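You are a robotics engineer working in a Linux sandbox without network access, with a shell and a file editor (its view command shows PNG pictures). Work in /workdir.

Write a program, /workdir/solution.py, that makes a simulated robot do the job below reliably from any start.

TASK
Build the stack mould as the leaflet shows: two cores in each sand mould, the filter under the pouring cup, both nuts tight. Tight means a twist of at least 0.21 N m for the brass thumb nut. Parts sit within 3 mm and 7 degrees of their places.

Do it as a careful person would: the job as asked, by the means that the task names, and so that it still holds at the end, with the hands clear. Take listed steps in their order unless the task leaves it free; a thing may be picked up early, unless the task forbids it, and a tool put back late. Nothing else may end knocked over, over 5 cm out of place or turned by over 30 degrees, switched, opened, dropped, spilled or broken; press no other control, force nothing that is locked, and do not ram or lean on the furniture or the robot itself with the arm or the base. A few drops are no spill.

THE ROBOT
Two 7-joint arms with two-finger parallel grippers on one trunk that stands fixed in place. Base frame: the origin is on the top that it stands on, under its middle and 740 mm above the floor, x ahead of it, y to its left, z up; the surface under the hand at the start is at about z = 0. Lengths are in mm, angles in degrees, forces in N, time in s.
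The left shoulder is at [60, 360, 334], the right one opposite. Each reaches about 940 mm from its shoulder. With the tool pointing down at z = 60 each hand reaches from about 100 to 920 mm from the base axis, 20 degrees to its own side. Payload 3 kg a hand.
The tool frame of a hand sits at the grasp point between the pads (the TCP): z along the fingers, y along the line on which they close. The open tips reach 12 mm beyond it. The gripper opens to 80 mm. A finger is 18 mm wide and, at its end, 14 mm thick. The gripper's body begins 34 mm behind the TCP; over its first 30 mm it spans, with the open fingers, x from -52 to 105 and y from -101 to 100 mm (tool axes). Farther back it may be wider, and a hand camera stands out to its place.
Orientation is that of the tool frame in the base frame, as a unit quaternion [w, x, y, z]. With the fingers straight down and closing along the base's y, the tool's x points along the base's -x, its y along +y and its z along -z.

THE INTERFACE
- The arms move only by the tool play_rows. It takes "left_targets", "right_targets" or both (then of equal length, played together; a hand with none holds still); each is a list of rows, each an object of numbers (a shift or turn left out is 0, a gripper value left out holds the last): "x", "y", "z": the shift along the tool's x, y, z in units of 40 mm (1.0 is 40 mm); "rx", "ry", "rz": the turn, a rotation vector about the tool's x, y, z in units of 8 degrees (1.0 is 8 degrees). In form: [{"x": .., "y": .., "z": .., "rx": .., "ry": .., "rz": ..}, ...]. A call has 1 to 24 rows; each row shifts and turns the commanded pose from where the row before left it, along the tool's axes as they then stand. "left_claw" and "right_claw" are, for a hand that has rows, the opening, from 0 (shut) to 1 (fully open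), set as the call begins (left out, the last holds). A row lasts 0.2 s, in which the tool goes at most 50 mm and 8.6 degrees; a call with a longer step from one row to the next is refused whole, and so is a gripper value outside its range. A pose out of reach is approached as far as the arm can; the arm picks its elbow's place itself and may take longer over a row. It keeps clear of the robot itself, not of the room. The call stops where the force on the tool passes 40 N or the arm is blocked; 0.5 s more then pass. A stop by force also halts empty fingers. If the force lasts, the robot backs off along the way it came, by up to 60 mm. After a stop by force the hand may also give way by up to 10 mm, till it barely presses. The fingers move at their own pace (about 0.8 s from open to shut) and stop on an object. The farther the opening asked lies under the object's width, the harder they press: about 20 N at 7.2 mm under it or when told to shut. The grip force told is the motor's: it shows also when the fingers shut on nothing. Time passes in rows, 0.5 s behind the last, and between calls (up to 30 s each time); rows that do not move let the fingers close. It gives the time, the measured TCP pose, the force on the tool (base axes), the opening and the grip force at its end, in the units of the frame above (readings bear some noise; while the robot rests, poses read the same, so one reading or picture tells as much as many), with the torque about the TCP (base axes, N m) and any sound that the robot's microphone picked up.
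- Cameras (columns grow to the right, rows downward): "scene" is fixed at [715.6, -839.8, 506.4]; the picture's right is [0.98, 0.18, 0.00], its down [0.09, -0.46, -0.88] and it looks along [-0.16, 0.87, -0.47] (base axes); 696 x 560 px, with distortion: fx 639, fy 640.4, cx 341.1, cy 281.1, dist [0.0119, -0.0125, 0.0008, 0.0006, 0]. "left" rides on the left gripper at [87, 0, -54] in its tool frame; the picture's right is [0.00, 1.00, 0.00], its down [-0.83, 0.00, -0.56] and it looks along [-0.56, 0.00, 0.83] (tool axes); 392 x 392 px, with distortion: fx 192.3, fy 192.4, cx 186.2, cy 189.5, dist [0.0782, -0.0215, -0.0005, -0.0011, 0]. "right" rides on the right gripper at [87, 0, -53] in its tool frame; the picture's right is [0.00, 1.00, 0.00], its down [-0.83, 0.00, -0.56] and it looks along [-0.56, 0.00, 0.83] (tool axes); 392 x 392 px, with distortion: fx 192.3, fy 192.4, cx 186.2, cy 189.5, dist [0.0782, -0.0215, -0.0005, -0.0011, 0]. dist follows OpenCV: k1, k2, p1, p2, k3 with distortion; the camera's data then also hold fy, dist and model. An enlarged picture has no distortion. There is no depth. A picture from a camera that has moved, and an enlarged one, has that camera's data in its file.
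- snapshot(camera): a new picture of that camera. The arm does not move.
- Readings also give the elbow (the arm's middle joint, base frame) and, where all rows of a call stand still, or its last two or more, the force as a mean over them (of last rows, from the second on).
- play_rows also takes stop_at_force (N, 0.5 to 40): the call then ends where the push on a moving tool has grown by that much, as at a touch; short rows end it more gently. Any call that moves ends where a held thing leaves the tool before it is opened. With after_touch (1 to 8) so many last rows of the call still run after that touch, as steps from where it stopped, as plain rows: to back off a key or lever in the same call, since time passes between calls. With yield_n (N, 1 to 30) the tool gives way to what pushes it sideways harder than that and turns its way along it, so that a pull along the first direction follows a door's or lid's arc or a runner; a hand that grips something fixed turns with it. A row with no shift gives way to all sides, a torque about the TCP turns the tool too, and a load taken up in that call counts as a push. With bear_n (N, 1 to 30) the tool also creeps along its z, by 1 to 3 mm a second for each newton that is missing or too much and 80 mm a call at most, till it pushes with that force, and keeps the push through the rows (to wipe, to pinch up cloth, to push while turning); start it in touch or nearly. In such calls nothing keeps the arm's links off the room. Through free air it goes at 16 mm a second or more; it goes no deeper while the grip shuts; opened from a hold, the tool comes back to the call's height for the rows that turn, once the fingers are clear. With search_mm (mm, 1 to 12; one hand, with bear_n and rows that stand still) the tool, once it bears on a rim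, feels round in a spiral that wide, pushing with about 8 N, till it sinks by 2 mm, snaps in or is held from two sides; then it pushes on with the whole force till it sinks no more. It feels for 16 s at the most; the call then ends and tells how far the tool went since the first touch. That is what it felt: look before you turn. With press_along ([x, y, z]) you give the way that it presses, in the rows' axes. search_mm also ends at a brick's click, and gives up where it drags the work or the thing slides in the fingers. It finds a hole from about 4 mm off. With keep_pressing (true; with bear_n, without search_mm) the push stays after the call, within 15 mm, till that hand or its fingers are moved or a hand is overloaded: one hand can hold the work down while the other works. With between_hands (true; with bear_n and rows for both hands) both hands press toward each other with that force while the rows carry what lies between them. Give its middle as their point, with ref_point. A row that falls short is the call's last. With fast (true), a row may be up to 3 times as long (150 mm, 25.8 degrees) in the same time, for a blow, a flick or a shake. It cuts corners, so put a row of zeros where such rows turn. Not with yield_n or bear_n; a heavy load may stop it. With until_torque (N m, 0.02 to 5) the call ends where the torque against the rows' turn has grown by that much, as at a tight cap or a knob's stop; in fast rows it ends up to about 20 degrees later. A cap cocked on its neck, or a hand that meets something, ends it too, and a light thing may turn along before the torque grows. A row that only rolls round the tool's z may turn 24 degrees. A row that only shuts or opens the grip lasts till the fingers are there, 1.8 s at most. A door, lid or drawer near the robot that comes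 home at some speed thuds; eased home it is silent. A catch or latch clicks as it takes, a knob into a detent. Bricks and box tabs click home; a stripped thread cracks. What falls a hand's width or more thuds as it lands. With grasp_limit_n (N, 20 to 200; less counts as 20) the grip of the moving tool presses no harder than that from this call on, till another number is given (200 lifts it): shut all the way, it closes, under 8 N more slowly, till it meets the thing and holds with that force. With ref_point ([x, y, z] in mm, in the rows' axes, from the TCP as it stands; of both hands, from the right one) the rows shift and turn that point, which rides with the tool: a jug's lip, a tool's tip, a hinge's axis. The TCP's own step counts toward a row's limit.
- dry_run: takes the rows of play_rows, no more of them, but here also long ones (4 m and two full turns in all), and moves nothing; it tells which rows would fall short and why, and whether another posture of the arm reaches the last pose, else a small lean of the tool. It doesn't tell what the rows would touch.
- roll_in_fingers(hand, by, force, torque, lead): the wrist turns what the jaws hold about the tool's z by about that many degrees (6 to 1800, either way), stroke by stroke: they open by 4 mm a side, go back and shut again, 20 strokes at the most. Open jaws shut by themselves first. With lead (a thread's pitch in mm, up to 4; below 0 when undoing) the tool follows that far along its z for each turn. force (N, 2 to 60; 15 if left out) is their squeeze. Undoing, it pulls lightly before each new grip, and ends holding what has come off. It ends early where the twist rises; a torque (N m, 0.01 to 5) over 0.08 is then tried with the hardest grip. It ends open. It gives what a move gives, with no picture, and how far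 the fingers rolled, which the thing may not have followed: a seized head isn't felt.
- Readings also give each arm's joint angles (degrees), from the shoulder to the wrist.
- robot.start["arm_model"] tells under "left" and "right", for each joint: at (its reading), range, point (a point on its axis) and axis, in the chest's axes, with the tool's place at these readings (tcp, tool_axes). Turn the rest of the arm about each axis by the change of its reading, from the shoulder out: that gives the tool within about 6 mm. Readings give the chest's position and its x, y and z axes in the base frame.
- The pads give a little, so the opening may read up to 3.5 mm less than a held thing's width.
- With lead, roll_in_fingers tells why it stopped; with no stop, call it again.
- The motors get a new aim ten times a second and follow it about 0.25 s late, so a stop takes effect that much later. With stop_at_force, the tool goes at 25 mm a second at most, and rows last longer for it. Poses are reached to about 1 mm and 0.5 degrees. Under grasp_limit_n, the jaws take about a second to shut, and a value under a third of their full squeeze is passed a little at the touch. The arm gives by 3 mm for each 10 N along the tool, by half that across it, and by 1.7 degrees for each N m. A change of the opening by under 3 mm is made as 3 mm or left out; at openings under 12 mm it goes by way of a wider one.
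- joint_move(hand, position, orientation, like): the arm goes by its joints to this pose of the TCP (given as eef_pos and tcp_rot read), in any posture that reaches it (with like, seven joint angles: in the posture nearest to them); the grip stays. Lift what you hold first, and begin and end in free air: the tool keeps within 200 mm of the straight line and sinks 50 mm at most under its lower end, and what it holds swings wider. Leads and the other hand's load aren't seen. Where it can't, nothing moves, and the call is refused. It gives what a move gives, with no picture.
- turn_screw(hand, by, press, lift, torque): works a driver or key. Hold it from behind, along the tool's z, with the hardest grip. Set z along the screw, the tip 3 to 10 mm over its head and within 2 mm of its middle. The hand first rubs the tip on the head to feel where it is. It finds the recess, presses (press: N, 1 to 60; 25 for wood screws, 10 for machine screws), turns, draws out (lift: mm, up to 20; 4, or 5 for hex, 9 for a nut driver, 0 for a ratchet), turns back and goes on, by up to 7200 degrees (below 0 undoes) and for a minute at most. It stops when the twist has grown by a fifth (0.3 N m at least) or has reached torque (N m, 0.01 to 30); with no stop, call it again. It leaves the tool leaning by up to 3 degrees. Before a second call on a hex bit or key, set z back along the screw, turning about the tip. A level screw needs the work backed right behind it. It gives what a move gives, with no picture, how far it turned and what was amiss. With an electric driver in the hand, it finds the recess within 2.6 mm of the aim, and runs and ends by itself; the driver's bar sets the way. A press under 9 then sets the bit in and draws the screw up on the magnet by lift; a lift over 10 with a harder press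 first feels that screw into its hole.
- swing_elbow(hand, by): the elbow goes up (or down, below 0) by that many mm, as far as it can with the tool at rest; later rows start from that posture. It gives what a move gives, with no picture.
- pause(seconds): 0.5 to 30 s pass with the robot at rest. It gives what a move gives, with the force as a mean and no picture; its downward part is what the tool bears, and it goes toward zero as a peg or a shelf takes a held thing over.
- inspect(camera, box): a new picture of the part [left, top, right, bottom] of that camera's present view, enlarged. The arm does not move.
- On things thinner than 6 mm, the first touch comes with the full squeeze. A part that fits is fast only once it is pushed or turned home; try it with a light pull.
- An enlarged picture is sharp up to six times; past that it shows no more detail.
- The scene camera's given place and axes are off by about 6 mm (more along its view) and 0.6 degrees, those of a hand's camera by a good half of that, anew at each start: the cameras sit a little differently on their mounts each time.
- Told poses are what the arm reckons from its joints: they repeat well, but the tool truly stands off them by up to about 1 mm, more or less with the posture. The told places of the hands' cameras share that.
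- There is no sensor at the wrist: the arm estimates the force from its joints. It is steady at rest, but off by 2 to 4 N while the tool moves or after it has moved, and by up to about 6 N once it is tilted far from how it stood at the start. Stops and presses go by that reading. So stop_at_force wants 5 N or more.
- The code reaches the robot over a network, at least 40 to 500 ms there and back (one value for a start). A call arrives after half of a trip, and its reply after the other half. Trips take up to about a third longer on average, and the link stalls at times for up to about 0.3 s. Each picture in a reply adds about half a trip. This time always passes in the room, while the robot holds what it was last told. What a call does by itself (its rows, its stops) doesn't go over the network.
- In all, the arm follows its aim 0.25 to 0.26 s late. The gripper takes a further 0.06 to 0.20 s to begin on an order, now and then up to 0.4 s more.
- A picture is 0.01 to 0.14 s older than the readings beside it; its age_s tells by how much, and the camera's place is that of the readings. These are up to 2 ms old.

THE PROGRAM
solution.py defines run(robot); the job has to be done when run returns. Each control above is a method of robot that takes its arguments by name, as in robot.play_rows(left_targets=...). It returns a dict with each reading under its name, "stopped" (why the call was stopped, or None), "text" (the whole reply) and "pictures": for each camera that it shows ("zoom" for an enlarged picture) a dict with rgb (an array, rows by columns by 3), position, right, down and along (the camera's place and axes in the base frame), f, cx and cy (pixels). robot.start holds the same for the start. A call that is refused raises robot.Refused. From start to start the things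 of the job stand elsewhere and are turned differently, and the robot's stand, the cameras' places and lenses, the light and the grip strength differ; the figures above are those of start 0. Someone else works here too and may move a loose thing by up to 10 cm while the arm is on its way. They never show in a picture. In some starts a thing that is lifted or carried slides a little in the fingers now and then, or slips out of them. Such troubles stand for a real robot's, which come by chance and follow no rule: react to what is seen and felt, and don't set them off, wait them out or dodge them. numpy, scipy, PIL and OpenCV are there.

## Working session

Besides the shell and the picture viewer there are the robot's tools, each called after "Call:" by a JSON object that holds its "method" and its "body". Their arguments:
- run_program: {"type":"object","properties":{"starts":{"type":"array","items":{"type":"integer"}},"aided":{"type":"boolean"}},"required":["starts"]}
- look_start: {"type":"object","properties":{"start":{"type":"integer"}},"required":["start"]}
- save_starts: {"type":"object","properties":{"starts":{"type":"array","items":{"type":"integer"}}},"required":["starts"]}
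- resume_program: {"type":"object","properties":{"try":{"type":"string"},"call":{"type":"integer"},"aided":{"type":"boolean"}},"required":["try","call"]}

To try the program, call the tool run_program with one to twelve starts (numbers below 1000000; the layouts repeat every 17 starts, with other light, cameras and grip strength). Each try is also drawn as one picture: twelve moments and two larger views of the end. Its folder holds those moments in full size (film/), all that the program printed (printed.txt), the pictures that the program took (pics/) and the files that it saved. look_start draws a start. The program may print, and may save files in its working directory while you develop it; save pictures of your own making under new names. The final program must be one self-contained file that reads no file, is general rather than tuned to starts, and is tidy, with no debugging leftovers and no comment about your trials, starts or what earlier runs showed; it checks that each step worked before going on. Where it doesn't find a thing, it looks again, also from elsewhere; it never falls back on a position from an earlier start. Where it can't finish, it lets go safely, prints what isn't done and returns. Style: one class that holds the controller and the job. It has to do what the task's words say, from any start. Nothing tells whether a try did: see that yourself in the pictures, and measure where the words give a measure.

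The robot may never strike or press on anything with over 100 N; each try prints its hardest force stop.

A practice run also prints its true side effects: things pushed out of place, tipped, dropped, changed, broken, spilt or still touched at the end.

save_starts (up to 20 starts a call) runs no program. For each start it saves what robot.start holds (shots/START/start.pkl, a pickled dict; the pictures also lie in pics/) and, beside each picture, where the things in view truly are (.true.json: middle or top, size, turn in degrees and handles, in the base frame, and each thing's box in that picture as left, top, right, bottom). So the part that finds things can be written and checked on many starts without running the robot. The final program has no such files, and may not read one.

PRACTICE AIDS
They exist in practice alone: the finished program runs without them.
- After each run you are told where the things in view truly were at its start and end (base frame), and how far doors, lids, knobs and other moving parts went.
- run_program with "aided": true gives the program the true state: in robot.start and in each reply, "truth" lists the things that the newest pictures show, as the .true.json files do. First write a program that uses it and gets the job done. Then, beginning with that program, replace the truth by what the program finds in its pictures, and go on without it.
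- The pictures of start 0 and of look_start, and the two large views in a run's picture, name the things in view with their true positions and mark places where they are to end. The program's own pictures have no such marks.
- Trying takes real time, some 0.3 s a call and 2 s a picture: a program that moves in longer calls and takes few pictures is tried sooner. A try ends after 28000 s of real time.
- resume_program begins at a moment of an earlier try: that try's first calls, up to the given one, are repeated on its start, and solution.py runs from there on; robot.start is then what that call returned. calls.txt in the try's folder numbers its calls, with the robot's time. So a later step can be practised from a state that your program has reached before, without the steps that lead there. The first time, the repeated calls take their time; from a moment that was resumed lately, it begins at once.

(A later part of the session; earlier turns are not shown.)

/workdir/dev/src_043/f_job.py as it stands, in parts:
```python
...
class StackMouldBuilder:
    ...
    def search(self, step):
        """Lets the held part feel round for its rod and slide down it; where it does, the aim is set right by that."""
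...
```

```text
                                                                                                                                                                                                                                                                                                                                                                                                                                                                                                                                                                                                                                                                                                                                                                                                                                                                                                                                                                                                                                                                                                                                                                                                                                                                                                                                                                                                                                                                                                                                                                                                                                                                                                                                                                                                                                                                                                                                                                                                                                                                                                                                                                                                                                                                                                                                                                                                                                                                               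                                                                             END t 1593.0 real 3689 left 0 surveys 4

start 143: the program ran to its end; ended at 1488 s after 796 calls; force stops 0; side effects: none; picture: runs/043_start143/film.png
truly, at the start (base frame, mm): mould stack base middle [453.0, 66.0, 97.0], turned -12.0 degrees; sand mould middle [465.0, -278.0, 24.0], turned -180.0 degrees; white core middle [604.0, -223.0, 22.0], turned 91.0 degrees; white core middle [589.0, -268.0, 22.0], turned 29.0 degrees; sand mould middle [465.0, -190.0, 24.0], turned -180.0 degrees; white core middle [613.0, -321.0, 22.0], turned -120.0 degrees; white core middle [574.0, -337.0, 12.0], turned 48.0 degrees; sand mould middle [465.0, -102.0, 24.0], turned -180.0 degrees; white core middle [609.0, -169.0, 22.0], turned -155.0 degrees; white core middle [644.0, -110.0, 22.0], turned 94.0 degrees; sand mould middle [465.0, 282.0, 24.0], turned 180.0 degrees; white core middle [653.0, -71.0, 22.0], turned 113.0 degrees; white core middle [689.0, -115.0, 12.0], turned -147.0 degrees; brown cover mould middle [465.0, 370.0, 22.0], turned 180.0 degrees; foam filter middle [595.0, 270.0, 19.0], turned 90.0 degrees; blue clamp plate middle [465.0, 458.0, 24.0], turned 180.0 degrees
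truly, at the end (base frame, mm): mould stack base middle [453.0, 66.0, 97.0], turned -12.0 degrees; sand mould middle [453.0, 66.0, 115.0], turned 168.0 degrees; sand mould middle [453.0, 67.0, 87.0], turned 168.0 degrees; sand mould middle [453.0, 66.0, 31.0], turned 168.0 degrees; white core middle [489.0, 58.0, 127.0], turned 123.0 degrees; sand mould middle [453.0, 66.0, 59.0], turned 168.0 degrees; white core middle [416.0, 74.0, 43.0], turned 112.0 degrees; white core middle [417.0, 74.0, 71.0], turned -147.0 degrees; brown cover mould middle [452.0, 66.0, 141.0], turned 168.0 degrees; foam filter middle [452.0, 65.0, 156.0], turned 114.0 degrees; blue clamp plate middle [452.0, 67.0, 157.0], turned 168.0 degrees; spacer collar middle [526.0, 51.0, 167.0], turned 89.0 degrees; spacer collar middle [379.0, 82.0, 167.0], turned 39.0 degrees; pouring cup middle [452.0, 66.0, 179.0], turned 89.0 degrees; brass thumb nut middle [526.0, 51.0, 180.0], turned 52.0 degrees; brass thumb nut middle [379.0, 82.0, 180.0], turned -67.0 degrees
                                                                                                                                                                                                                                                                                                                                                                                                                                                                                                                                                                                                                                                                                                                                                                                                                                                                                                                                                                                                                                                                                                                                                                                                                                                                                                                                                                                                 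                                                                                                                                                                                                                                                                                                                                                                                                                                                                                                                                                                                                                                                                                                                                                                                                                                                                                                                                                                                                                                                                                                                                                           END t 1488.1 real 3356 left 0 surveys 3

start 144: the program ran to its end; ended at 1590 s after 865 calls; force stops 0; side effects: none; picture: runs/043_start144/film.png
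truly, at the start (base frame, mm): mould stack base middle [430.0, 53.0, 97.0], turned 174.0 degrees; sand mould middle [472.0, -354.0, 22.0], turned -58.0 degrees; white core middle [637.0, -345.0, 12.0], turned -131.0 degrees; white core middle [598.0, -298.0, 22.0], turned -180.0 degrees; sand mould middle [465.0, -190.0, 24.0], turned 180.0 degrees; white core middle [618.0, -265.0, 22.0], turned 147.0 degrees; white core middle [633.0, -194.0, 22.0], turned 120.0 degrees; sand mould middle [483.0, -104.0, 24.0], turned 5.0 degrees; white core middle [638.0, -127.0, 22.0], turned -23.0 degrees; white core middle [647.0, -160.0, 22.0], turned 90.0 degrees; sand mould middle [491.0, 276.0, 24.0], turned -174.0 degrees; white core middle [714.0, -280.0, 8.0], turned -90.0 degrees; white core middle [623.0, -78.0, 22.0], turned 178.0 degrees; brown cover mould middle [465.0, 370.0, 22.0], turned 180.0 degrees; foam filter middle [580.0, 185.0, 9.0], turned 74.0 degrees; blue clamp plate middle [465.0, 458.0, 24.0], turned 180.0 degrees
truly, at the end (base frame, mm): mould stack base middle [430.0, 53.0, 97.0], turned 174.0 degrees; sand mould middle [430.0, 52.0, 115.0], turned -6.0 degrees; sand mould middle [429.0, 52.0, 87.0], turned 174.0 degrees; sand mould middle [430.0, 53.0, 31.0], turned -6.0 degrees; sand mould middle [429.0, 53.0, 59.0], turned 174.0 degrees; brown cover mould middle [429.0, 53.0, 141.0], turned 174.0 degrees; foam filter middle [429.0, 52.0, 156.0], turned 74.0 degrees; blue clamp plate middle [430.0, 52.0, 157.0], turned 174.0 degrees; spacer collar middle [505.0, 45.0, 167.0], turned 102.0 degrees; spacer collar middle [355.0, 60.0, 167.0], turned -37.0 degrees; pouring cup middle [430.0, 52.0, 179.0], turned -78.0 degrees; brass thumb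 nut middle [504.0, 45.0, 180.0], turned 48.0 degrees; brass thumb nut middle [355.0, 60.0, 180.0], turned -1.0 degrees; mould clamp board middle [523.0, 345.0, 10.0], turned 92.0 degrees; folded orange t-shirt middle [235.0, 674.0, 29.0], turned 91.0 degrees; orange work t-shirt middle [566.0, 701.0, 50.0], its own corners (two of the hem, then the upper outer ends) [[467.0, 744.0, 6.0], [500.0, 726.0, 5.0], [470.0, 661.0, 34.0], [470.0, 676.0, 8.0]], the middle of its top edge [625.0, 680.0, 82.0], 13% lying open
                                                                                                                                                                                                                                                                                                                                                                                                                                                                                                                                                                                                                                                                                                                                                                                                                                                                                                                                                                                                                                                                                                                                                                                                                                                                                                                                                                                                                                                                                                                                                                                                                                                                                                                                                                                                                                                                                                                                                       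                                                                                                                                                                                                                                                                                                                                                                                                                                                                                                                                                                                                     END t 1590.1 real 3537 left 0 surveys 3

start 145: the program ran to its end; ended at 1384 s after 698 calls; force stops 0; side effects: none; picture: runs/043_start145/film.png
truly, at the start (base frame, mm): mould stack base middle [463.0, 124.0, 97.0], turned 157.0 degrees; sand mould middle [203.0, -172.0, 24.0], turned 135.0 degrees; white core middle [252.0, -328.0, 12.0], turned -10.0 degrees; white core middle [269.0, -275.0, 22.0], turned 139.0 degrees; sand mould middle [265.0, -110.0, 24.0], turned 135.0 degrees; white core middle [364.0, -209.0, 22.0], turned 144.0 degrees; sand mould middle [327.0, -47.0, 24.0], turned 135.0 degrees; white core middle [309.0, -330.0, 22.0], turned 102.0 degrees; white core middle [439.0, -228.0, 22.0], turned 79.0 degrees; sand mould middle [599.0, 224.0, 24.0], turned 135.0 degrees; white core middle [397.0, -313.0, 8.0], turned 57.0 degrees; white core middle [486.0, -162.0, 22.0], turned 101.0 degrees; brown cover mould middle [661.0, 286.0, 22.0], turned 135.0 degrees; foam filter middle [682.0, 124.0, 19.0], turned 45.0 degrees; blue clamp plate middle [723.0, 349.0, 24.0], turned 135.0 degrees; spacer collar middle [783.0, 228.0, 16.0],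 turned 45.0 degrees
truly, at the end (base frame, mm): mould stack base middle [463.0, 124.0, 97.0], turned 157.0 degrees; sand mould middle [462.0, 125.0, 115.0], turned 156.0 degrees; sand mould middle [463.0, 125.0, 87.0], turned 156.0 degrees; sand mould middle [463.0, 124.0, 59.0], turned 157.0 degrees; sand mould middle [463.0, 124.0, 31.0], turned 157.0 degrees; brown cover mould middle [464.0, 124.0, 141.0], turned 157.0 degrees; foam filter middle [463.0, 124.0, 156.0], turned 45.0 degrees; blue clamp plate middle [463.0, 124.0, 157.0], turned 157.0 degrees; spacer collar middle [532.0, 94.0, 167.0], turned 5.0 degrees; spacer collar middle [394.0, 154.0, 167.0], turned 0.0 degrees; pouring cup middle [463.0, 125.0, 179.0], turned 45.0 degrees; brass thumb nut middle [532.0, 94.0, 180.0], turned -156.0 degrees; brass thumb nut middle [394.0, 154.0, 180.0], turned -69.0 degrees; stack mould leaflet middle [179.0, 229.0, 133.0], turned 43.0 degrees
                                                                                                                                                                                                                                                                                                                                                                                                                                                                                                                                                                                                                                                                                                                                                                                                                                                                                                                                                                                                                                                                                                                                                                                                                                                                                                                                                                                                                                                                                    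                                                                                                                                                                                                                                                                                                                                                                                                                                                                                                                                                                                                                                                                                                                                                                                                                                                                                                                                                                                                                                                                        END t 1383.5 real 3246 left 0 surveys 1

start 146: the program ran to its end; ended at 1414 s after 732 calls; force stops 0; side effects: none; picture: runs/043_start146/film.png
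truly, at the start (base frame, mm): mould stack base middle [436.0, 94.0, 97.0], turned -89.0 degrees; sand mould middle [467.0, -334.0, 23.0], turned 121.0 degrees; white core middle [614.0, -306.0, 22.0], turned -29.0 degrees; white core middle [646.0, -350.0, 12.0], turned 91.0 degrees; sand mould middle [465.0, -190.0, 24.0], turned 180.0 degrees; white core middle [649.0, -317.0, 22.0], turned 113.0 degrees; white core middle [648.0, -278.0, 22.0], turned -160.0 degrees; sand mould middle [465.0, -102.0, 24.0], turned 180.0 degrees; white core middle [651.0, -245.0, 22.0], turned 176.0 degrees; white core middle [604.0, -165.0, 22.0], turned 29.0 degrees; sand mould middle [465.0, 282.0, 24.0], turned 180.0 degrees; white core middle [714.0, -255.0, 8.0], turned 89.0 degrees; white core middle [622.0, -45.0, 12.0], turned 80.0 degrees; brown cover mould middle [465.0, 370.0, 22.0], turned 180.0 degrees; foam filter middle [595.0, 270.0, 19.0], turned 90.0 degrees; blue clamp plate middle [465.0, 458.0, 24.0], turned 180.0 degrees
truly, at the end (base frame, mm): mould stack base middle [436.0, 94.0, 97.0], turned -89.0 degrees; sand mould middle [435.0, 95.0, 115.0], turned 90.0 degrees; sand mould middle [436.0, 94.0, 59.0], turned 90.0 degrees; sand mould middle [436.0, 94.0, 87.0], turned -90.0 degrees; sand mould middle [436.0, 94.0, 31.0], turned 90.0 degrees; white core middle [435.0, 131.0, 43.0], turned 81.0 degrees; brown cover mould middle [436.0, 94.0, 141.0], turned 91.0 degrees; foam filter middle [437.0, 94.0, 156.0], turned 91.0 degrees; blue clamp plate middle [436.0, 95.0, 157.0], turned 90.0 degrees; spacer collar middle [436.0, 20.0, 167.0], turned 90.0 degrees; spacer collar middle [435.0, 169.0, 167.0], turned 60.0 degrees; pouring cup middle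 [436.0, 94.0, 179.0], turned 90.0 degrees; brass thumb nut middle [436.0, 19.0, 180.0], turned 41.0 degrees; brass thumb nut middle [435.0, 169.0, 180.0], turned -70.0 degrees; mould clamp board middle [520.0, 370.0, 10.0], turned 90.0 degrees; folded orange t-shirt middle [235.0, 674.0, 29.0], turned 91.0 degrees
                                                                                                                                                                                                                                                                                                                                                                                                                                                                                                                                                                                                                                                                                                                                                                                                                                                                                                                                                                                                                                                                                                                                                                                                                                                                                                                                                                                                                                                                                                                                                                                                                                                                                                                                                                                                                                                                                                                                                                                                                                                                                                                                                                   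                                                                                                                                                                                                                                                                                                                                                                                         END t 1414.3 real 3373 left 0 surveys 2

start 149: the program ran to its end; ended at 1431 s after 696 calls; force stops 0; side effects: none; picture: runs/043_start149/film.png
truly, at the start (base frame, mm): mould stack base middle [528.0, 126.0, 97.0], turned -31.0 degrees; white core middle [358.0, -269.0, 12.0], turned 164.0 degrees; sand mould middle [336.0, -39.0, 24.0], turned 135.0 degrees; white core middle [239.0, -62.0, 22.0], turned -146.0 degrees; white core middle [387.0, -243.0, 22.0], turned -149.0 degrees; sand mould middle [398.0, 23.0, 24.0], turned 135.0 degrees; white core middle [472.0, -113.0, 22.0], turned -175.0 degrees; white core middle [486.0, -146.0, 22.0], turned 45.0 degrees; sand mould middle [673.0, 284.0, 24.0], turned 132.0 degrees; white core middle [567.0, -134.0, 8.0], turned -135.0 degrees; white core middle [547.0, -47.0, 12.0], turned -106.0 degrees; brown cover mould middle [738.0, 342.0, 22.0], turned 132.0 degrees; foam filter middle [751.0, 179.0, 19.0], turned 42.0 degrees; blue clamp plate middle [804.0, 401.0, 24.0], turned 132.0 degrees; spacer collar middle [857.0, 278.0, 16.0], turned 42.0 degrees; spacer collar middle [901.0, 318.0, 16.0], turned 42.0 degrees
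truly, at the end (base frame, mm): mould stack base middle [528.0, 126.0, 97.0], turned -31.0 degrees; sand mould middle [528.0, 127.0, 115.0], turned 149.0 degrees; sand mould middle [528.0, 128.0, 87.0], turned 149.0 degrees; sand mould middle [529.0, 126.0, 31.0], turned 149.0 degrees; sand mould middle [528.0, 126.0, 59.0], turned 149.0 degrees; white core middle [496.0, 146.0, 127.0], turned -18.0 degrees; white core middle [560.0, 107.0, 43.0], turned -102.0 degrees; brown cover mould middle [527.0, 126.0, 141.0], turned 149.0 degrees; foam filter middle [527.0, 127.0, 156.0], turned 41.0 degrees; blue clamp plate middle [527.0, 127.0, 157.0], turned 149.0 degrees; spacer collar middle [593.0, 88.0, 167.0], turned 42.0 degrees; spacer collar middle [464.0, 165.0, 167.0], turned 4.0 degrees; pouring cup middle [528.0, 127.0, 179.0], turned -92.0 degrees; brass thumb nut middle [592.0, 88.0, 180.0], turned -43.0 degrees; brass thumb nut middle [464.0, 165.0, 180.0], turned 80.0 degrees; stack mould leaflet middle [295.0, 320.0, 133.0], turned 51.0 degrees
                                                                                                                                                                                                                                                                                                                                                                                                                                                                                                                                                                                                                                                                                                                                                                                                                                                                                                                                                                                                                                                                                                                                                                                                                                                                                                                                                                           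                                                                                                                                                                                                                                                                                                                                                                                                                                                                                                                                                                                                                                                                                                                                                                                                                                                                                                                                                                                                                                                                                                                                                                                 END t 1430.6 real 3378 left 0 surveys 2

start 150: the program ran to its end; ended at 1870 s after 1550 calls; force stops 0; side effects: none; picture: runs/043_start150/film.png
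truly, at the start (base frame, mm): mould stack base middle [506.0, 23.0, 97.0], turned -71.0 degrees; sand mould middle [203.0, -172.0, 24.0], turned 135.0 degrees; white core middle [205.0, -253.0, 12.0], turned -145.0 degrees; white core middle [329.0, -210.0, 22.0], turned 86.0 degrees; sand mould middle [265.0, -110.0, 24.0], turned 135.0 degrees; white core middle [148.0, -216.0, 8.0], turned -45.0 degrees; white core middle [281.0, -257.0, 22.0], turned 82.0 degrees; sand mould middle [327.0, -47.0, 24.0], turned 135.0 degrees; white core middle [459.0, -196.0, 22.0], turned -44.0 degrees; white core middle [415.0, -217.0, 22.0], turned 45.0 degrees; sand mould middle [590.0, 231.0, 24.0], turned 135.0 degrees; white core middle [442.0, -250.0, 12.0], turned -155.0 degrees; white core middle [359.0, -334.0, 12.0], turned -21.0 degrees; brown cover mould middle [652.0, 294.0, 22.0], turned 135.0 degrees; foam filter middle [659.0, 99.0, 19.0], turned 153.0 degrees; blue clamp plate middle [713.0, 356.0, 24.0], turned 135.0 degrees
truly, at the end (base frame, mm): mould stack base middle [506.0, 23.0, 97.0], turned -71.0 degrees; sand mould middle [506.0, 22.0, 115.0], turned 109.0 degrees; white core middle [519.0, -13.0, 127.0], turned -96.0 degrees; sand mould middle [507.0, 23.0, 87.0], turned 109.0 degrees; white core middle [109.0, -256.0, 8.0], turned -44.0 degrees; sand mould middle [505.0, 23.0, 31.0], turned 109.0 degrees; sand mould middle [506.0, 22.0, 59.0], turned 109.0 degrees; brown cover mould middle [652.0, 294.0, 22.0], turned 135.0 degrees; foam filter middle [659.0, 99.0, 19.0], turned 153.0 degrees; blue clamp plate middle [713.0, 356.0, 24.0], turned 135.0 degrees; spacer collar middle [822.0, 209.0, 16.0], turned 68.0 degrees; spacer collar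 middle [816.0, 279.0, 16.0], turned 45.0 degrees; pouring cup middle [783.0, 131.0, 36.0], turned 130.0 degrees; brass thumb nut middle [715.0, 176.0, 18.0], turned 80.0 degrees; brass thumb nut middle [862.0, 256.0, 18.0], turned 99.0 degrees; stack mould leaflet middle [338.0, 378.0, 133.0], turned 40.0 degrees
                                                                                                                                                                                                                                                                                                                                                                                                                                                                                                                                                                                                                                                                                                                                                                                                                                                                                                                                                                                                                                                                                                                                                                                                                                                                                                                                                                                                                                                                                                                                                                                                                                                                                                                                                                                                                                                                                                                                                                                                                                                                                                                                                                    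                                                                                                                                                                                                                                                                                                                                                                                      END t 1869.8 real 3741 left 10 surveys 18

start 151: the program ran to its end; ended at 1875 s after 883 calls; force stops 0; side effects: none; picture: runs/043_start151/film.png
truly, at the start (base frame, mm): mould stack base middle [534.0, 48.0, 97.0], turned -168.0 degrees; sand mould middle [403.0, -328.0, 24.0], turned -165.0 degrees; white core middle [545.0, -273.0, 22.0], turned -10.0 degrees; white core middle [571.0, -354.0, 12.0], turned 63.0 degrees; sand mould middle [428.0, -182.0, 24.0], turned -175.0 degrees; white core middle [610.0, -337.0, 12.0], turned -112.0 degrees; white core middle [571.0, -303.0, 22.0], turned -176.0 degrees; sand mould middle [465.0, -102.0, 24.0], turned 180.0 degrees; white core middle [607.0, -170.0, 22.0], turned -165.0 degrees; white core middle [677.0, -278.0, 22.0], turned 14.0 degrees; sand mould middle [465.0, 282.0, 24.0], turned 180.0 degrees; white core middle [646.0, -89.0, 22.0], turned -53.0 degrees; white core middle [706.0, -80.0, 8.0], turned 88.0 degrees; brown cover mould middle [465.0, 370.0, 22.0], turned 180.0 degrees; foam filter middle [593.0, 183.0, 9.0], turned 2.0 degrees; blue clamp plate middle [465.0, 458.0, 24.0], turned 180.0 degrees
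truly, at the end (base frame, mm): mould stack base middle [534.0, 48.0, 97.0], turned -168.0 degrees; sand mould middle [534.0, 48.0, 115.0], turned -168.0 degrees; sand mould middle [534.0, 47.0, 59.0], turned -168.0 degrees; sand mould middle [534.0, 47.0, 87.0], turned -168.0 degrees; sand mould middle [535.0, 48.0, 31.0], turned -168.0 degrees; white core middle [498.0, 40.0, 43.0], turned -53.0 degrees; white core middle [570.0, 56.0, 127.0], turned 118.0 degrees; brown cover mould middle [535.0, 48.0, 141.0], turned -168.0 degrees; foam filter middle [534.0, 47.0, 156.0], turned -19.0 degrees; blue clamp plate middle [534.0, 47.0, 157.0], turned -168.0 degrees; spacer collar middle [608.0, 64.0, 167.0], turned 122.0 degrees; spacer collar middle [461.0, 32.0, 167.0], turned -141.0 degrees; pouring cup middle [534.0, 47.0, 179.0], turned 101.0 degrees; brass thumb nut middle [461.0, 32.0, 180.0], turned 97.0 degrees; brass thumb nut middle [607.0, 63.0, 180.0], turned 177.0 degrees; mould clamp board middle [520.0, 370.0, 10.0], turned 90.0 degrees
                                                                                                                                                                                                                                                                                                                                                                                                                                                                                                                                                                                                                                                                                                                                                                                                                                                                                                                                                                                                                                                                                                                                                                                                                                                                                                                                                                                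                                                                                                                                                                                                                                                                                                                                                                                                                                                                                                                                                                                                                                                                                                                                                                                                                                                                                                                                                                                                                                                                                                                                                                            END t 1874.5 real 3950 left 0 surveys 4
```

```bash
cd /workdir; grep -n "STEP\|Trying\|SURVEY\|PLAN" runs/043_start141/printed.txt | cut -c1-220 | tail -42
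```

```text
319:STEP 9 core 37 call 343 t 515 real 1072
326:  PLAN 1.3s core [ 203.4 -279.2   12. ] yaw -0.0 lean 0.0 s0.67 left final True w16 c8.6 [ 204.8 -278.9   29.5] tw -46 tilt -16 roll 0 -> [458.2  69.3 116. ] tw -88 tilt -16 roll 0
350:STEP 10 mould 0 call 371 t 554 real 1142
351:  PLAN 0.1s mould [ 205.9 -159.3   23.9] yaw 135.1 lean 0.8 s0.87 left final True w58 c6.8 [ 201.4 -152.5   39.4] tw 75 tilt 0 roll -11 -> [481.1  52.1 130.9] tw 43 tilt 0 roll -12
385:STEP 11 core -37 call 401 t 594 real 1216
387:  PLAN 0.8s core [ 264.6 -320.3   12. ] yaw -0.0 lean 0.0 s0.64 right final True w16 c4.6 [ 267.4 -319.4   30.5] tw -38 tilt 36 roll -0 -> [513.7  26.4 145.6] tw 33 tilt 36 roll 0
411:STEP 12 core 37 call 423 t 623 real 1271
412:  PLAN 20.6s core [ 410.  -307.9    7.8] yaw -142.1 lean 91.4 s0.54 right final False w16 c6.3 [ 413.7 -312.6   15.8] tw 76 tilt -23 roll -0 -> [ 403.2 -221.8   30.8] tw -97 tilt 54 roll -0
428:STEP 12 core 37 call 439 t 668 real 1364
429:  PLAN 2.0s core [ 397.4 -219.1   22. ] yaw 0.0 lean 0.0 s0.00 right final True w16 c2.6 [ 399.2 -218.8   39.9] tw -56 tilt 21 roll 0 -> [458.   69.4 144.3] tw -94 tilt 21 roll 0
453:STEP 13 cover 0 call 460 t 694 real 1423
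457:  PLAN 0.3s cover [646.  292.3  25.3] yaw 133.9 lean 0.8 s0.67 left final True w56 c2.7 [632.2 306.8  33.3] tw 4 tilt -0 roll -1 -> [469.9  58.3 148.1] tw 44 tilt 0 roll 0
490:STEP 14 filter 0 call 492 t 736 real 1515
491:  PLAN 0.9s filter [597.4 126.7   9.3] yaw 0.0 lean 0.0 s0.69 left final True w30 c3.3 [598.4 127.6  22.3] tw -70 tilt -16 roll -0 -> [486.   47.9 169.2] tw 8 tilt -16 roll 0
515:STEP 15 plate 0 call 513 t 764 real 1575
516:  PLAN 0.3s plate [709.6 353.   26.3] yaw 133.8 lean 1.6 s0.71 left final True w56 c3.8 [692.2 371.4  37.1] tw -2 tilt -16 roll -1 -> [466.   61.6 168. ] tw 44 tilt -15 roll 0
530:Trying again: the plate is not in the fingers
559:  SURVEY missing [] t 802.8
560:STEP 15 plate 0 call 558 t 803 real 1665
562:  PLAN 0.5s plate [672.6 305.3  17.3] yaw 134.5 lean 0.4 s0.72 left final True w56 c2.1 [672.6 305.3  26.8] tw 5 tilt -0 roll -0 -> [484.2  45.7 166.1] tw 44 tilt 0 roll 0
596:STEP 16 collar -75 call 588 t 853 real 1748
597:  PLAN 1.0s collar [811.5 273.5  16.9] yaw 0.0 lean 0.3 s0.70 left final True w22 c2.2 [810.9 273.2  26. ] tw 76 tilt -8 roll 0 -> [544.6   0.6 176.1] tw 62 tilt -8 roll 0
625:STEP 17 collar 75 call 612 t 884 real 1810
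626:  PLAN 0.4s collar [814.2 337.4   6.2] yaw 0.0 lean 0.0 s0.79 left final True w22 c5.0 [812.7 335.7  17. ] tw -85 tilt 28 roll -0 -> [426.5  90.2 178.2] tw -4 tilt 28 roll 0
655:STEP 18 nut -75 call 637 t 919 real 1885
656:  PLAN 0.2s nut [806.8 191.4  18.2] yaw 4.0 lean 0.6 s0.78 left final True w29 c1.6 [806.8 191.5  25.9] tw -34 tilt -1 roll -0 -> [545.3   1.1 187.5] tw -10 tilt 0 roll 0
671:Trying again: the nut is not in the fingers
711:  SURVEY missing [] t 1006.8
712:STEP 18 nut -75 call 705 t 1007 real 2031
713:  PLAN 0.1s nut [798.6 181.5  18.5] yaw -7.3 lean 0.3 s0.80 left final True w29 c1.7 [798.6 181.6  26.2] tw -81 tilt 0 roll 0 -> [544.4   2.7 188.5] tw -58 tilt 0 roll 0
743:STEP 19 nut 75 call 732 t 1208 real 2652
744:  PLAN 18.8s nut [856.8 223.   18.1] yaw 6.6 lean 0.4 s0.74 left final False w29 c2.0 [855.5 222.5  26.6] tw 73 tilt -16 roll 0 -> [718.8 220.7  25.8] tw 27 tilt -16 roll 0
760:STEP 19 nut 75 call 748 t 1249 real 2731
761:  PLAN 0.2s nut [720.  220.9  17.3] yaw 0.0 lean 0.0 s0.00 left final True w29 c1.4 [720.  220.9  25. ] tw -33 tilt 0 roll 0 -> [426.8  92.1 188.3] tw -11 tilt 0 roll 0
796:STEP 19 nut 75 call 785 t 1438 real 3370
797:  PLAN 0.3s nut [431.1  86.2 181.1] yaw 4.5 lean 0.6 s0.70 left final True w29 c1.5 [431.2  86.1 188.8] tw 44 tilt 1 roll 0 -> [426.4  91.8 188.2] tw 43 tilt 0 roll 0
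810:Trying again: the nut is not in the fingers
844:  SURVEY missing ['nut'] t 1506.2
845:STEP 19 nut 75 call 840 t 1506 real 3494
852:STEP 20 nut -75 call 851 t 1519 real 3514
865:STEP 21 cup 0 call 862 t 1555 real 3621
867:  PLAN 1.7s cup [741.6  91.8  36.6] yaw 0.0 lean 0.0 s0.69 left final True w56 c1.4 [741.6  91.8  60.6] tw -6 tilt 0 roll -0 -> [487.9  40.9 203.9] tw 8 tilt 0 roll 0
```

```bash
cd /workdir; awk '/STEP 12 core/{f=1} f' runs/043_start150/printed.txt | grep -v "^     \(mould\|core\|base\|cover\|plate\|nut\|cup\|collar\|filter\)" | cut -c1-230 | head -24; echo; awk '/STEP 12 core/{f=1} f' runs/039_start133/printed.txt | cut -c1-230 | head -14
```

```text
STEP 12 core 37 call 343 t 547 real 1161
  PLAN 6.1s core [ 148.9 -216.6    9.5] yaw 136.1 lean 90.7 s0.66 right final False w16 c8.6 [ 154.  -211.2   17.4] tw -57 tilt 43 roll -3 -> [282.5 -18.3  32.2] tw 108 tilt -34 roll 0
      #345 t557 r n15 [ 154.6 -212.6   95.2] e[ 0.6 -1.4  0.6] r0.1 F[ 0. -1.  1.] M[0.05 0.1  0.08] w27.7 g0.1 q[ 32  -3  23 167   6  59   5] sag0  
      #346 t558 r n2 [ 153.9 -211.4   87. ] e[-0.1 -0.2  0.1] r0.3 F[ 1. -1.  1.] M[0.   0.16 0.  ] w27.7 g0.1 q[ 32  -1  23 167   5  57   5] sag0  
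   confirm v105 True core [ 148.6 -216.1    9. ] yaw 134.8 lean 89.2 s0.66 moved [-0.3  0.4 -0.5] sup [0.64] | true [148.0, -216.0, 8.0] -45.0 90
      #348 t562 r n10 [ 153.3 -211.2   41.8] e[-0.2 -0.3  0.3] r0.1 F[ 1. -1.  2.] M[0.12 0.19 0.04] w27.7 g0.0 q[ 31  10  21 166  -1  46  10] sag1  
   confirm v106 False core [ 148.6 -216.1    9. ] yaw 134.8 lean 89.2 s0.66 moved [0. 0. 0.] sup [0.64 0.02] | true [109.0, -256.0, 8.0] -44.0 90
      #350 t563 r n3 [ 153.6 -210.9   31.9] e[0.1 0.  0.2] r0.1 F[ 0. -0.  2.] M[0.06 0.02 0.07] w27.7 g0.0 q[ 31  13  20 166  -2  44  11] sag2  
      #351 t565 r n5 [ 153.7 -210.3   17.2] e[0.2 0.6 0.2] r0.1 F[ 2. -1.  2.] M[0.12 0.05 0.01] w27.7 g0.1 q[ 32  17  19 164  -5  41  12] sag3  
   !play: the core is not in the fingers
Trying again: the core is not in the fingers
      #353 t568 r n1 [ 153.7 -210.3   17.3] e[ 0.   0.  -0.1] r0.1 F[ 1. -1.  3.] M[ 0.09 -0.02  0.02] w28.1 g0.0 q[ 32  17  19 164  -5  41  12] sag2  
      #354 t570 r n9 [ 153.2 -209.7   57.1] e[-0.5  0.6 -0.2] r0.2 F[ 1. -2.  1.] M[ 0.07  0.15 -0.06] w28.1 g0.1 q[ 31   6  23 167   2  49   8] sag1  
      #355 t574 r n14 [ 250.6 -190.8  440.5] e[ 0.4 -0.9 -0.1] r0.3 F[ 0. -1.  0.] M[-0.04 -0.04  0.09] w79.6 g0.1 q[ 19 -46   9 140  15 102  26] sag3  
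      #362 t578 r n11 [ 560.9 -129.7  440.2] e[ 0.7  0.2 -0.4] r0.3 F[ 1. -0.  0.] M[ 0.05 -0.01  0.13] w79.6 g0.0 q[ 15  10   8  87   6 100  23] sag1  
      #369 t584 r n13 [ 399.6 -470.4  329.9] e[-0.4 -0.4 -0.1] r0.3 F[0. 0. 0.] M[-0.03 -0.08  0.07] w79.6 g0.1 q[ -4 -35 -13 152  -8  63 -10] sag3  
      #370 t586 l n7 [440.9 371.  440.9] e[ 0.9 -0.   0.6] r0.2 F[ 0. -0.  0.] M[ 0.01 -0.11 -0.23] w80.0 g0.0 q[  4 -20  -5 121  -2  98   0] sag1  
      #377 t590 l n8 [650.6 332.  441.1] e[0.6 1.  0.8] r0.3 F[-0. -0.  0.] M[ 0.13 -0.18  0.2 ] w80.0 g0.0 q[  5  20  -4  72   2 106   2] sag1  
      #384 t613 l n11 [400.  469.8 330.4] e[ 0.  -0.2  0.4] r0.4 F[ 1. -0.  0.] M[0.11 0.01 0.04] w80.0 g0.1 q[ -4 -35 -13 152  -8  63 -11] sag3  
      #388 t617 r n15 [ 203.1 -171.4   53.7] e[-0.7 -0.8 -0.4] r0.1 F[ 1. -2.  1.] M[0.09 0.02 0.  ] w79.6 g0.1 q[ 28  14  16 155   9  56   8] sag1  
      #390 t620 r n7 [ 206.6 -334.1   53.4] e[ 0.4  0.2 -0.7] r0.2 F[ 1. -1.  2.] M[ 0.16 -0.17  0.11] w79.6 g0.0 q[  6   7  -4 169  12  50   1] sag-0  
      #392 t622 r n7 [ 235.  -244.9   53.6] e[ 0.5 -0.3 -0.5] r0.2 F[ 1. -2.  2.] M[0.15 0.18 0.02] w79.6 g0.0 q[ 22  12  10 158  -1  55   3] sag0  
   study v133 True core [ 109.5 -255.7   19.8] yaw -7.5 lean 37.7 s0.70 -> core [ 109.7 -256.2    9.2] yaw -41.4 lean 87.9 s0.61 | true [109.0, -256.0, 8.0] -44.0 90
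      #394 t629 r n13 [ 400.4 -470.8  330.9] e[ 0.4 -0.8  0.9] r0.5 F[ 1. -1. -0.] M[0.08 0.07 0.09] w79.6 g0.2 q[ -2 -35 -15 152  -9  63 -10] sag4  

STEP 12 core 37 call 472 t 854 real 1414
  PLAN 6.5s core [ 148.5 -216.     7.9] yaw -43.9 lean 89.6 s0.67 right final False w16 c8.2 [ 153.7 -210.8   16.7] tw -57 tilt 42 roll 1 -> [283.3 -18.2  32.5] tw 108 tilt -34 roll -0
      #474 t866 r n15 [ 153.5 -211.7   91.7] e[-0.2 -0.9 -0.7] r0.3 F[ 1.  0. -1.] M[ 0.18  0.13 -0.07] w27.5 g0.1 q[ 31  -4  23 168   9  57  -1] sag1  
      #475 t868 r n2 [ 153.3 -210.3   84.8] e[-0.4  0.5  0.3] r0.3 F[ 2.  1. -2.] M[-0.16  0.09  0.  ] w27.5 g0.1 q[ 31  -2  23 168   8  55   0] sag0  
   confirm v141 True core [ 148.7 -215.3    7.6] yaw -43.6 lean 88.9 s0.67 moved [ 0.2  0.7 -0.3] sup [0.68] | true [149.0, -216.0, 8.0] -45.0 90
      #477 t871 r n10 [ 153.6 -209.9   39.3] e[-0.3  0.4  0.1] r0.5 F[-0. -0. -1.] M[-0.02  0.1   0.07] w27.5 g0.1 q[ 30  11  21 166   2  45   5] sag1  
   confirm v142 False core [ 148.7 -215.3    7.6] yaw -43.6 lean 88.9 s0.67 moved [0. 0. 0.] sup [0.68 0.03] | true [121.0, -274.0, 8.0] -30.0 90
      #479 t873 r n2 [ 153.5 -210.2   29.8] e[-0.4  0.1 -0.3] r0.4 F[ 2.  1. -1.] M[-0.06  0.24  0.08] w27.5 g0.0 q[ 30  13  20 166   1  42   5] sag1  
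      #480 t875 r n5 [ 153.9 -210.1   16.6] e[0.  0.2 0.1] r0.3 F[ 1. -2.  0.] M[ 0.12  0.15 -0.05] w27.5 g0.1 q[ 31  17  19 165  -2  40   6] sag2  
      #481 t876 r n1 [ 153.8 -210.1   16.6] e[-0.1  0.   0. ] r0.1 F[ 1. -2.  1.] M[ 0.12  0.14 -0.05] w13.5 g0.1 q[ 31  17  19 165  -2  40   6] sag2  
   !play: the core is not in the fingers
Trying again: the core is not in the fingers
      #483 t880 r n1 [ 153.7 -210.1   32.5] e[ 0.   0.  -0.1] r0.2 F[ 1.  2. -3.] M[-0.22  0.26 -0.01] w28.1 g0.0 q[ 30  13  20 166   1  43   5] sag2  
      #484 t882 r n9 [ 154.2 -209.8   72.3] e[ 0.5  0.3 -0.2] r0.1 F[ 3. -0. -3.] M[-0.13  0.31 -0.24] w28.1 g0.0 q[ 30   2  23 168   7  52   1] sag0  
```

```bash
cd /workdir; python - <<'EOF'
import glob,re
rows=[]
for f in sorted(glob.glob('runs/0[34][0-9]_*/printed.txt')):
    st=int(f.split('start')[1].split('/')[0]); L=open(f).read().splitlines()
    for i,l in enumerate(L):
        if 'confirm' in l and ' False ' in l:
            m=re.search(r'False (\w+) \[(.*?)\].*sup \[(.*?)\](?: \| true \[(.*?)\])?',l)
            nxt=[x for x in L[i:i+40] if 'study' in x][:1]
            rows.append((st%17,f.split('/')[1],m.group(1),' '.join(m.group(2).split()),'sup',m.group(3),'true',m.group(4)))
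for r in sorted(rows): print(*r)
EOF
```

```text
0 031_start51 nut 634.1 376.7 17.3 sup 0.31 0.02 true None
0 035_start68 core 542. -386.4 12. sup 0.69 0.09 true 461.0, -415.0, 12.0
1 031_start52 core 521.2 -99.7 12.1 sup 0.49 0.26 true 521.0, -102.0, 12.0
1 035_start69 mould 124. -152.3 20.2 sup 0.45 0.42 true 124.0, -153.0, 24.0
2 037_start104 collar 595.7 520.6 6.3 sup 0.49 0.18 true None
2 037_start104 collar 595.8 520.5 6.3 sup 0.59 0.14 true None
2 037_start104 collar 595.9 520.7 6.4 sup 0.73 0.16 true None
2 037_start104 collar 596.1 520.8 6.4 sup 0.59 0.12 true None
2 037_start104 collar 596.2 520.5 6.4 sup 0.69 0.15 true None
2 037_start104 collar 596.2 520.6 6.3 sup 0.72 0.15 true None
2 037_start104 cup 596. 296.8 36.2 sup 0.04 true None
2 039_start121 collar 595.5 521. 6.3 sup 0.37 true None
2 043_start138 collar 594.7 520.9 6.3 sup 0.49 0.09 true None
4 043_start140 core 639.8 -202. 22.1 sup 0.04 true 641.0, -253.0, 22.0
5 035_start73 collar 810.7 272.6 16.1 sup 0.06 true None
5 043_start141 mould 330.3 -35.8 24.9 sup 0.36 0.34 true 331.0, -36.0, 24.0
6 030_start40 core 606.1 -204.6 22. sup 0.67 0.63 true 607.0, -204.0, 22.0
6 030_start40 core 606.4 -204.6 22. sup 0.72 0.66 true 607.0, -204.0, 22.0
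6 030_start40 core 606.7 -204.4 22. sup 0.7  0.65 true 607.0, -204.0, 22.0
6 030_start40 core 673.8 -268.6 22. sup 0.67 0.06 true 607.0, -204.0, 22.0
7 039_start126 core 574.3 -336.4 12. sup 0.71 true 574.0, -337.0, 12.0
7 039_start126 core 574.3 -336.6 11.9 sup 0.7 true 574.0, -337.0, 12.0
7 039_start126 core 574.4 -336.5 12.1 sup 0.13 true 574.0, -337.0, 12.0
7 039_start126 core 574.4 -336.5 12.1 sup 0.7 true 574.0, -337.0, 12.0
7 039_start126 core 588.9 -267.7 21.9 sup 0.75 true 589.0, -268.0, 22.0
7 039_start126 core 589.1 -267.9 22.2 sup 0.69 true 589.0, -268.0, 22.0
7 039_start126 core 609. -169. 22. sup 0.27 true 609.0, -169.0, 22.0
7 039_start126 core 609. -169. 22. sup 0.61 true 609.0, -169.0, 22.0
7 039_start126 core 609. -169.5 22. sup 0.68 true 609.0, -169.0, 22.0
7 039_start126 core 609.2 -168.7 22. sup 0.63 true 609.0, -169.0, 22.0
7 039_start126 core 643.7 -109.8 21.9 sup 0.11 true 644.0, -110.0, 22.0
7 039_start126 core 644. -109.8 22. sup 0.16 true 644.0, -110.0, 22.0
7 039_start126 core 652.9 -70.5 22.1 sup 0.64 true 653.0, -71.0, 22.0
7 043_start143 nut 566.8 379.4 26. sup 0.08 true None
8 043_start144 collar 592.5 415.8 16. sup 0.17 true None
8 043_start144 collar 628.6 459. 16. sup 0.11 true None
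8 043_start144 core 623.7 -77.9 21.9 sup 0.07 true 638.0, -127.0, 22.0
8 043_start144 nut 644.7 403. 17.3 sup 0.15 true None
9 035_start77 collar 782.6 228.2 16.2 sup 0.49 true None
9 035_start77 collar 782.8 228.2 16.5 sup 0.45 true None
9 035_start77 collar 782.8 228.5 17. sup 0.57 0.   true None
9 035_start77 collar 783. 228. 16.3 sup 0.46 true None
9 035_start77 collar 783. 228. 16.5 sup 0.52 true None
9 035_start77 collar 783. 228.1 16.5 sup 0.5 true None
9 035_start77 collar 783.1 228.2 16.8 sup 0.51 true None
9 037_start111 nut 802.9 214.8 17.2 sup 0.38 true None
9 037_start111 nut 802.9 215.1 17.2 sup 0.44 true None
9 038_start111 nut 593.1 300.8 26.9 sup 0.16 true None
9 040_start128 cover 532.7 242.2 40.4 sup 0.16 true 536.0, 241.0, 22.0
10 031_start61 cup 625.9 340.8 36.1 sup 0.06 true None
10 043_start146 core 648.6 -277.4 21.9 sup 0.07 true 649.0, -317.0, 22.0
11 031_start62 collar 484.9 569. 6. sup 0.45 0.24 true None
11 037_start113 mould 499.5 204.1 67.5 sup 0.36 true 498.0, 205.0, 59.0
11 039_start130 collar 631.6 423.2 16.2 sup 0.22 true None
14 039_start133 core 148.7 -215.3 7.6 sup 0.68 0.03 true 121.0, -274.0, 8.0
14 043_start150 core 148.6 -216.1 9. sup 0.64 0.02 true 109.0, -256.0, 8.0
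16 031_start67 core 675.2 -144.3 21.8 sup 0.16 true 611.0, -141.0, 22.0
```

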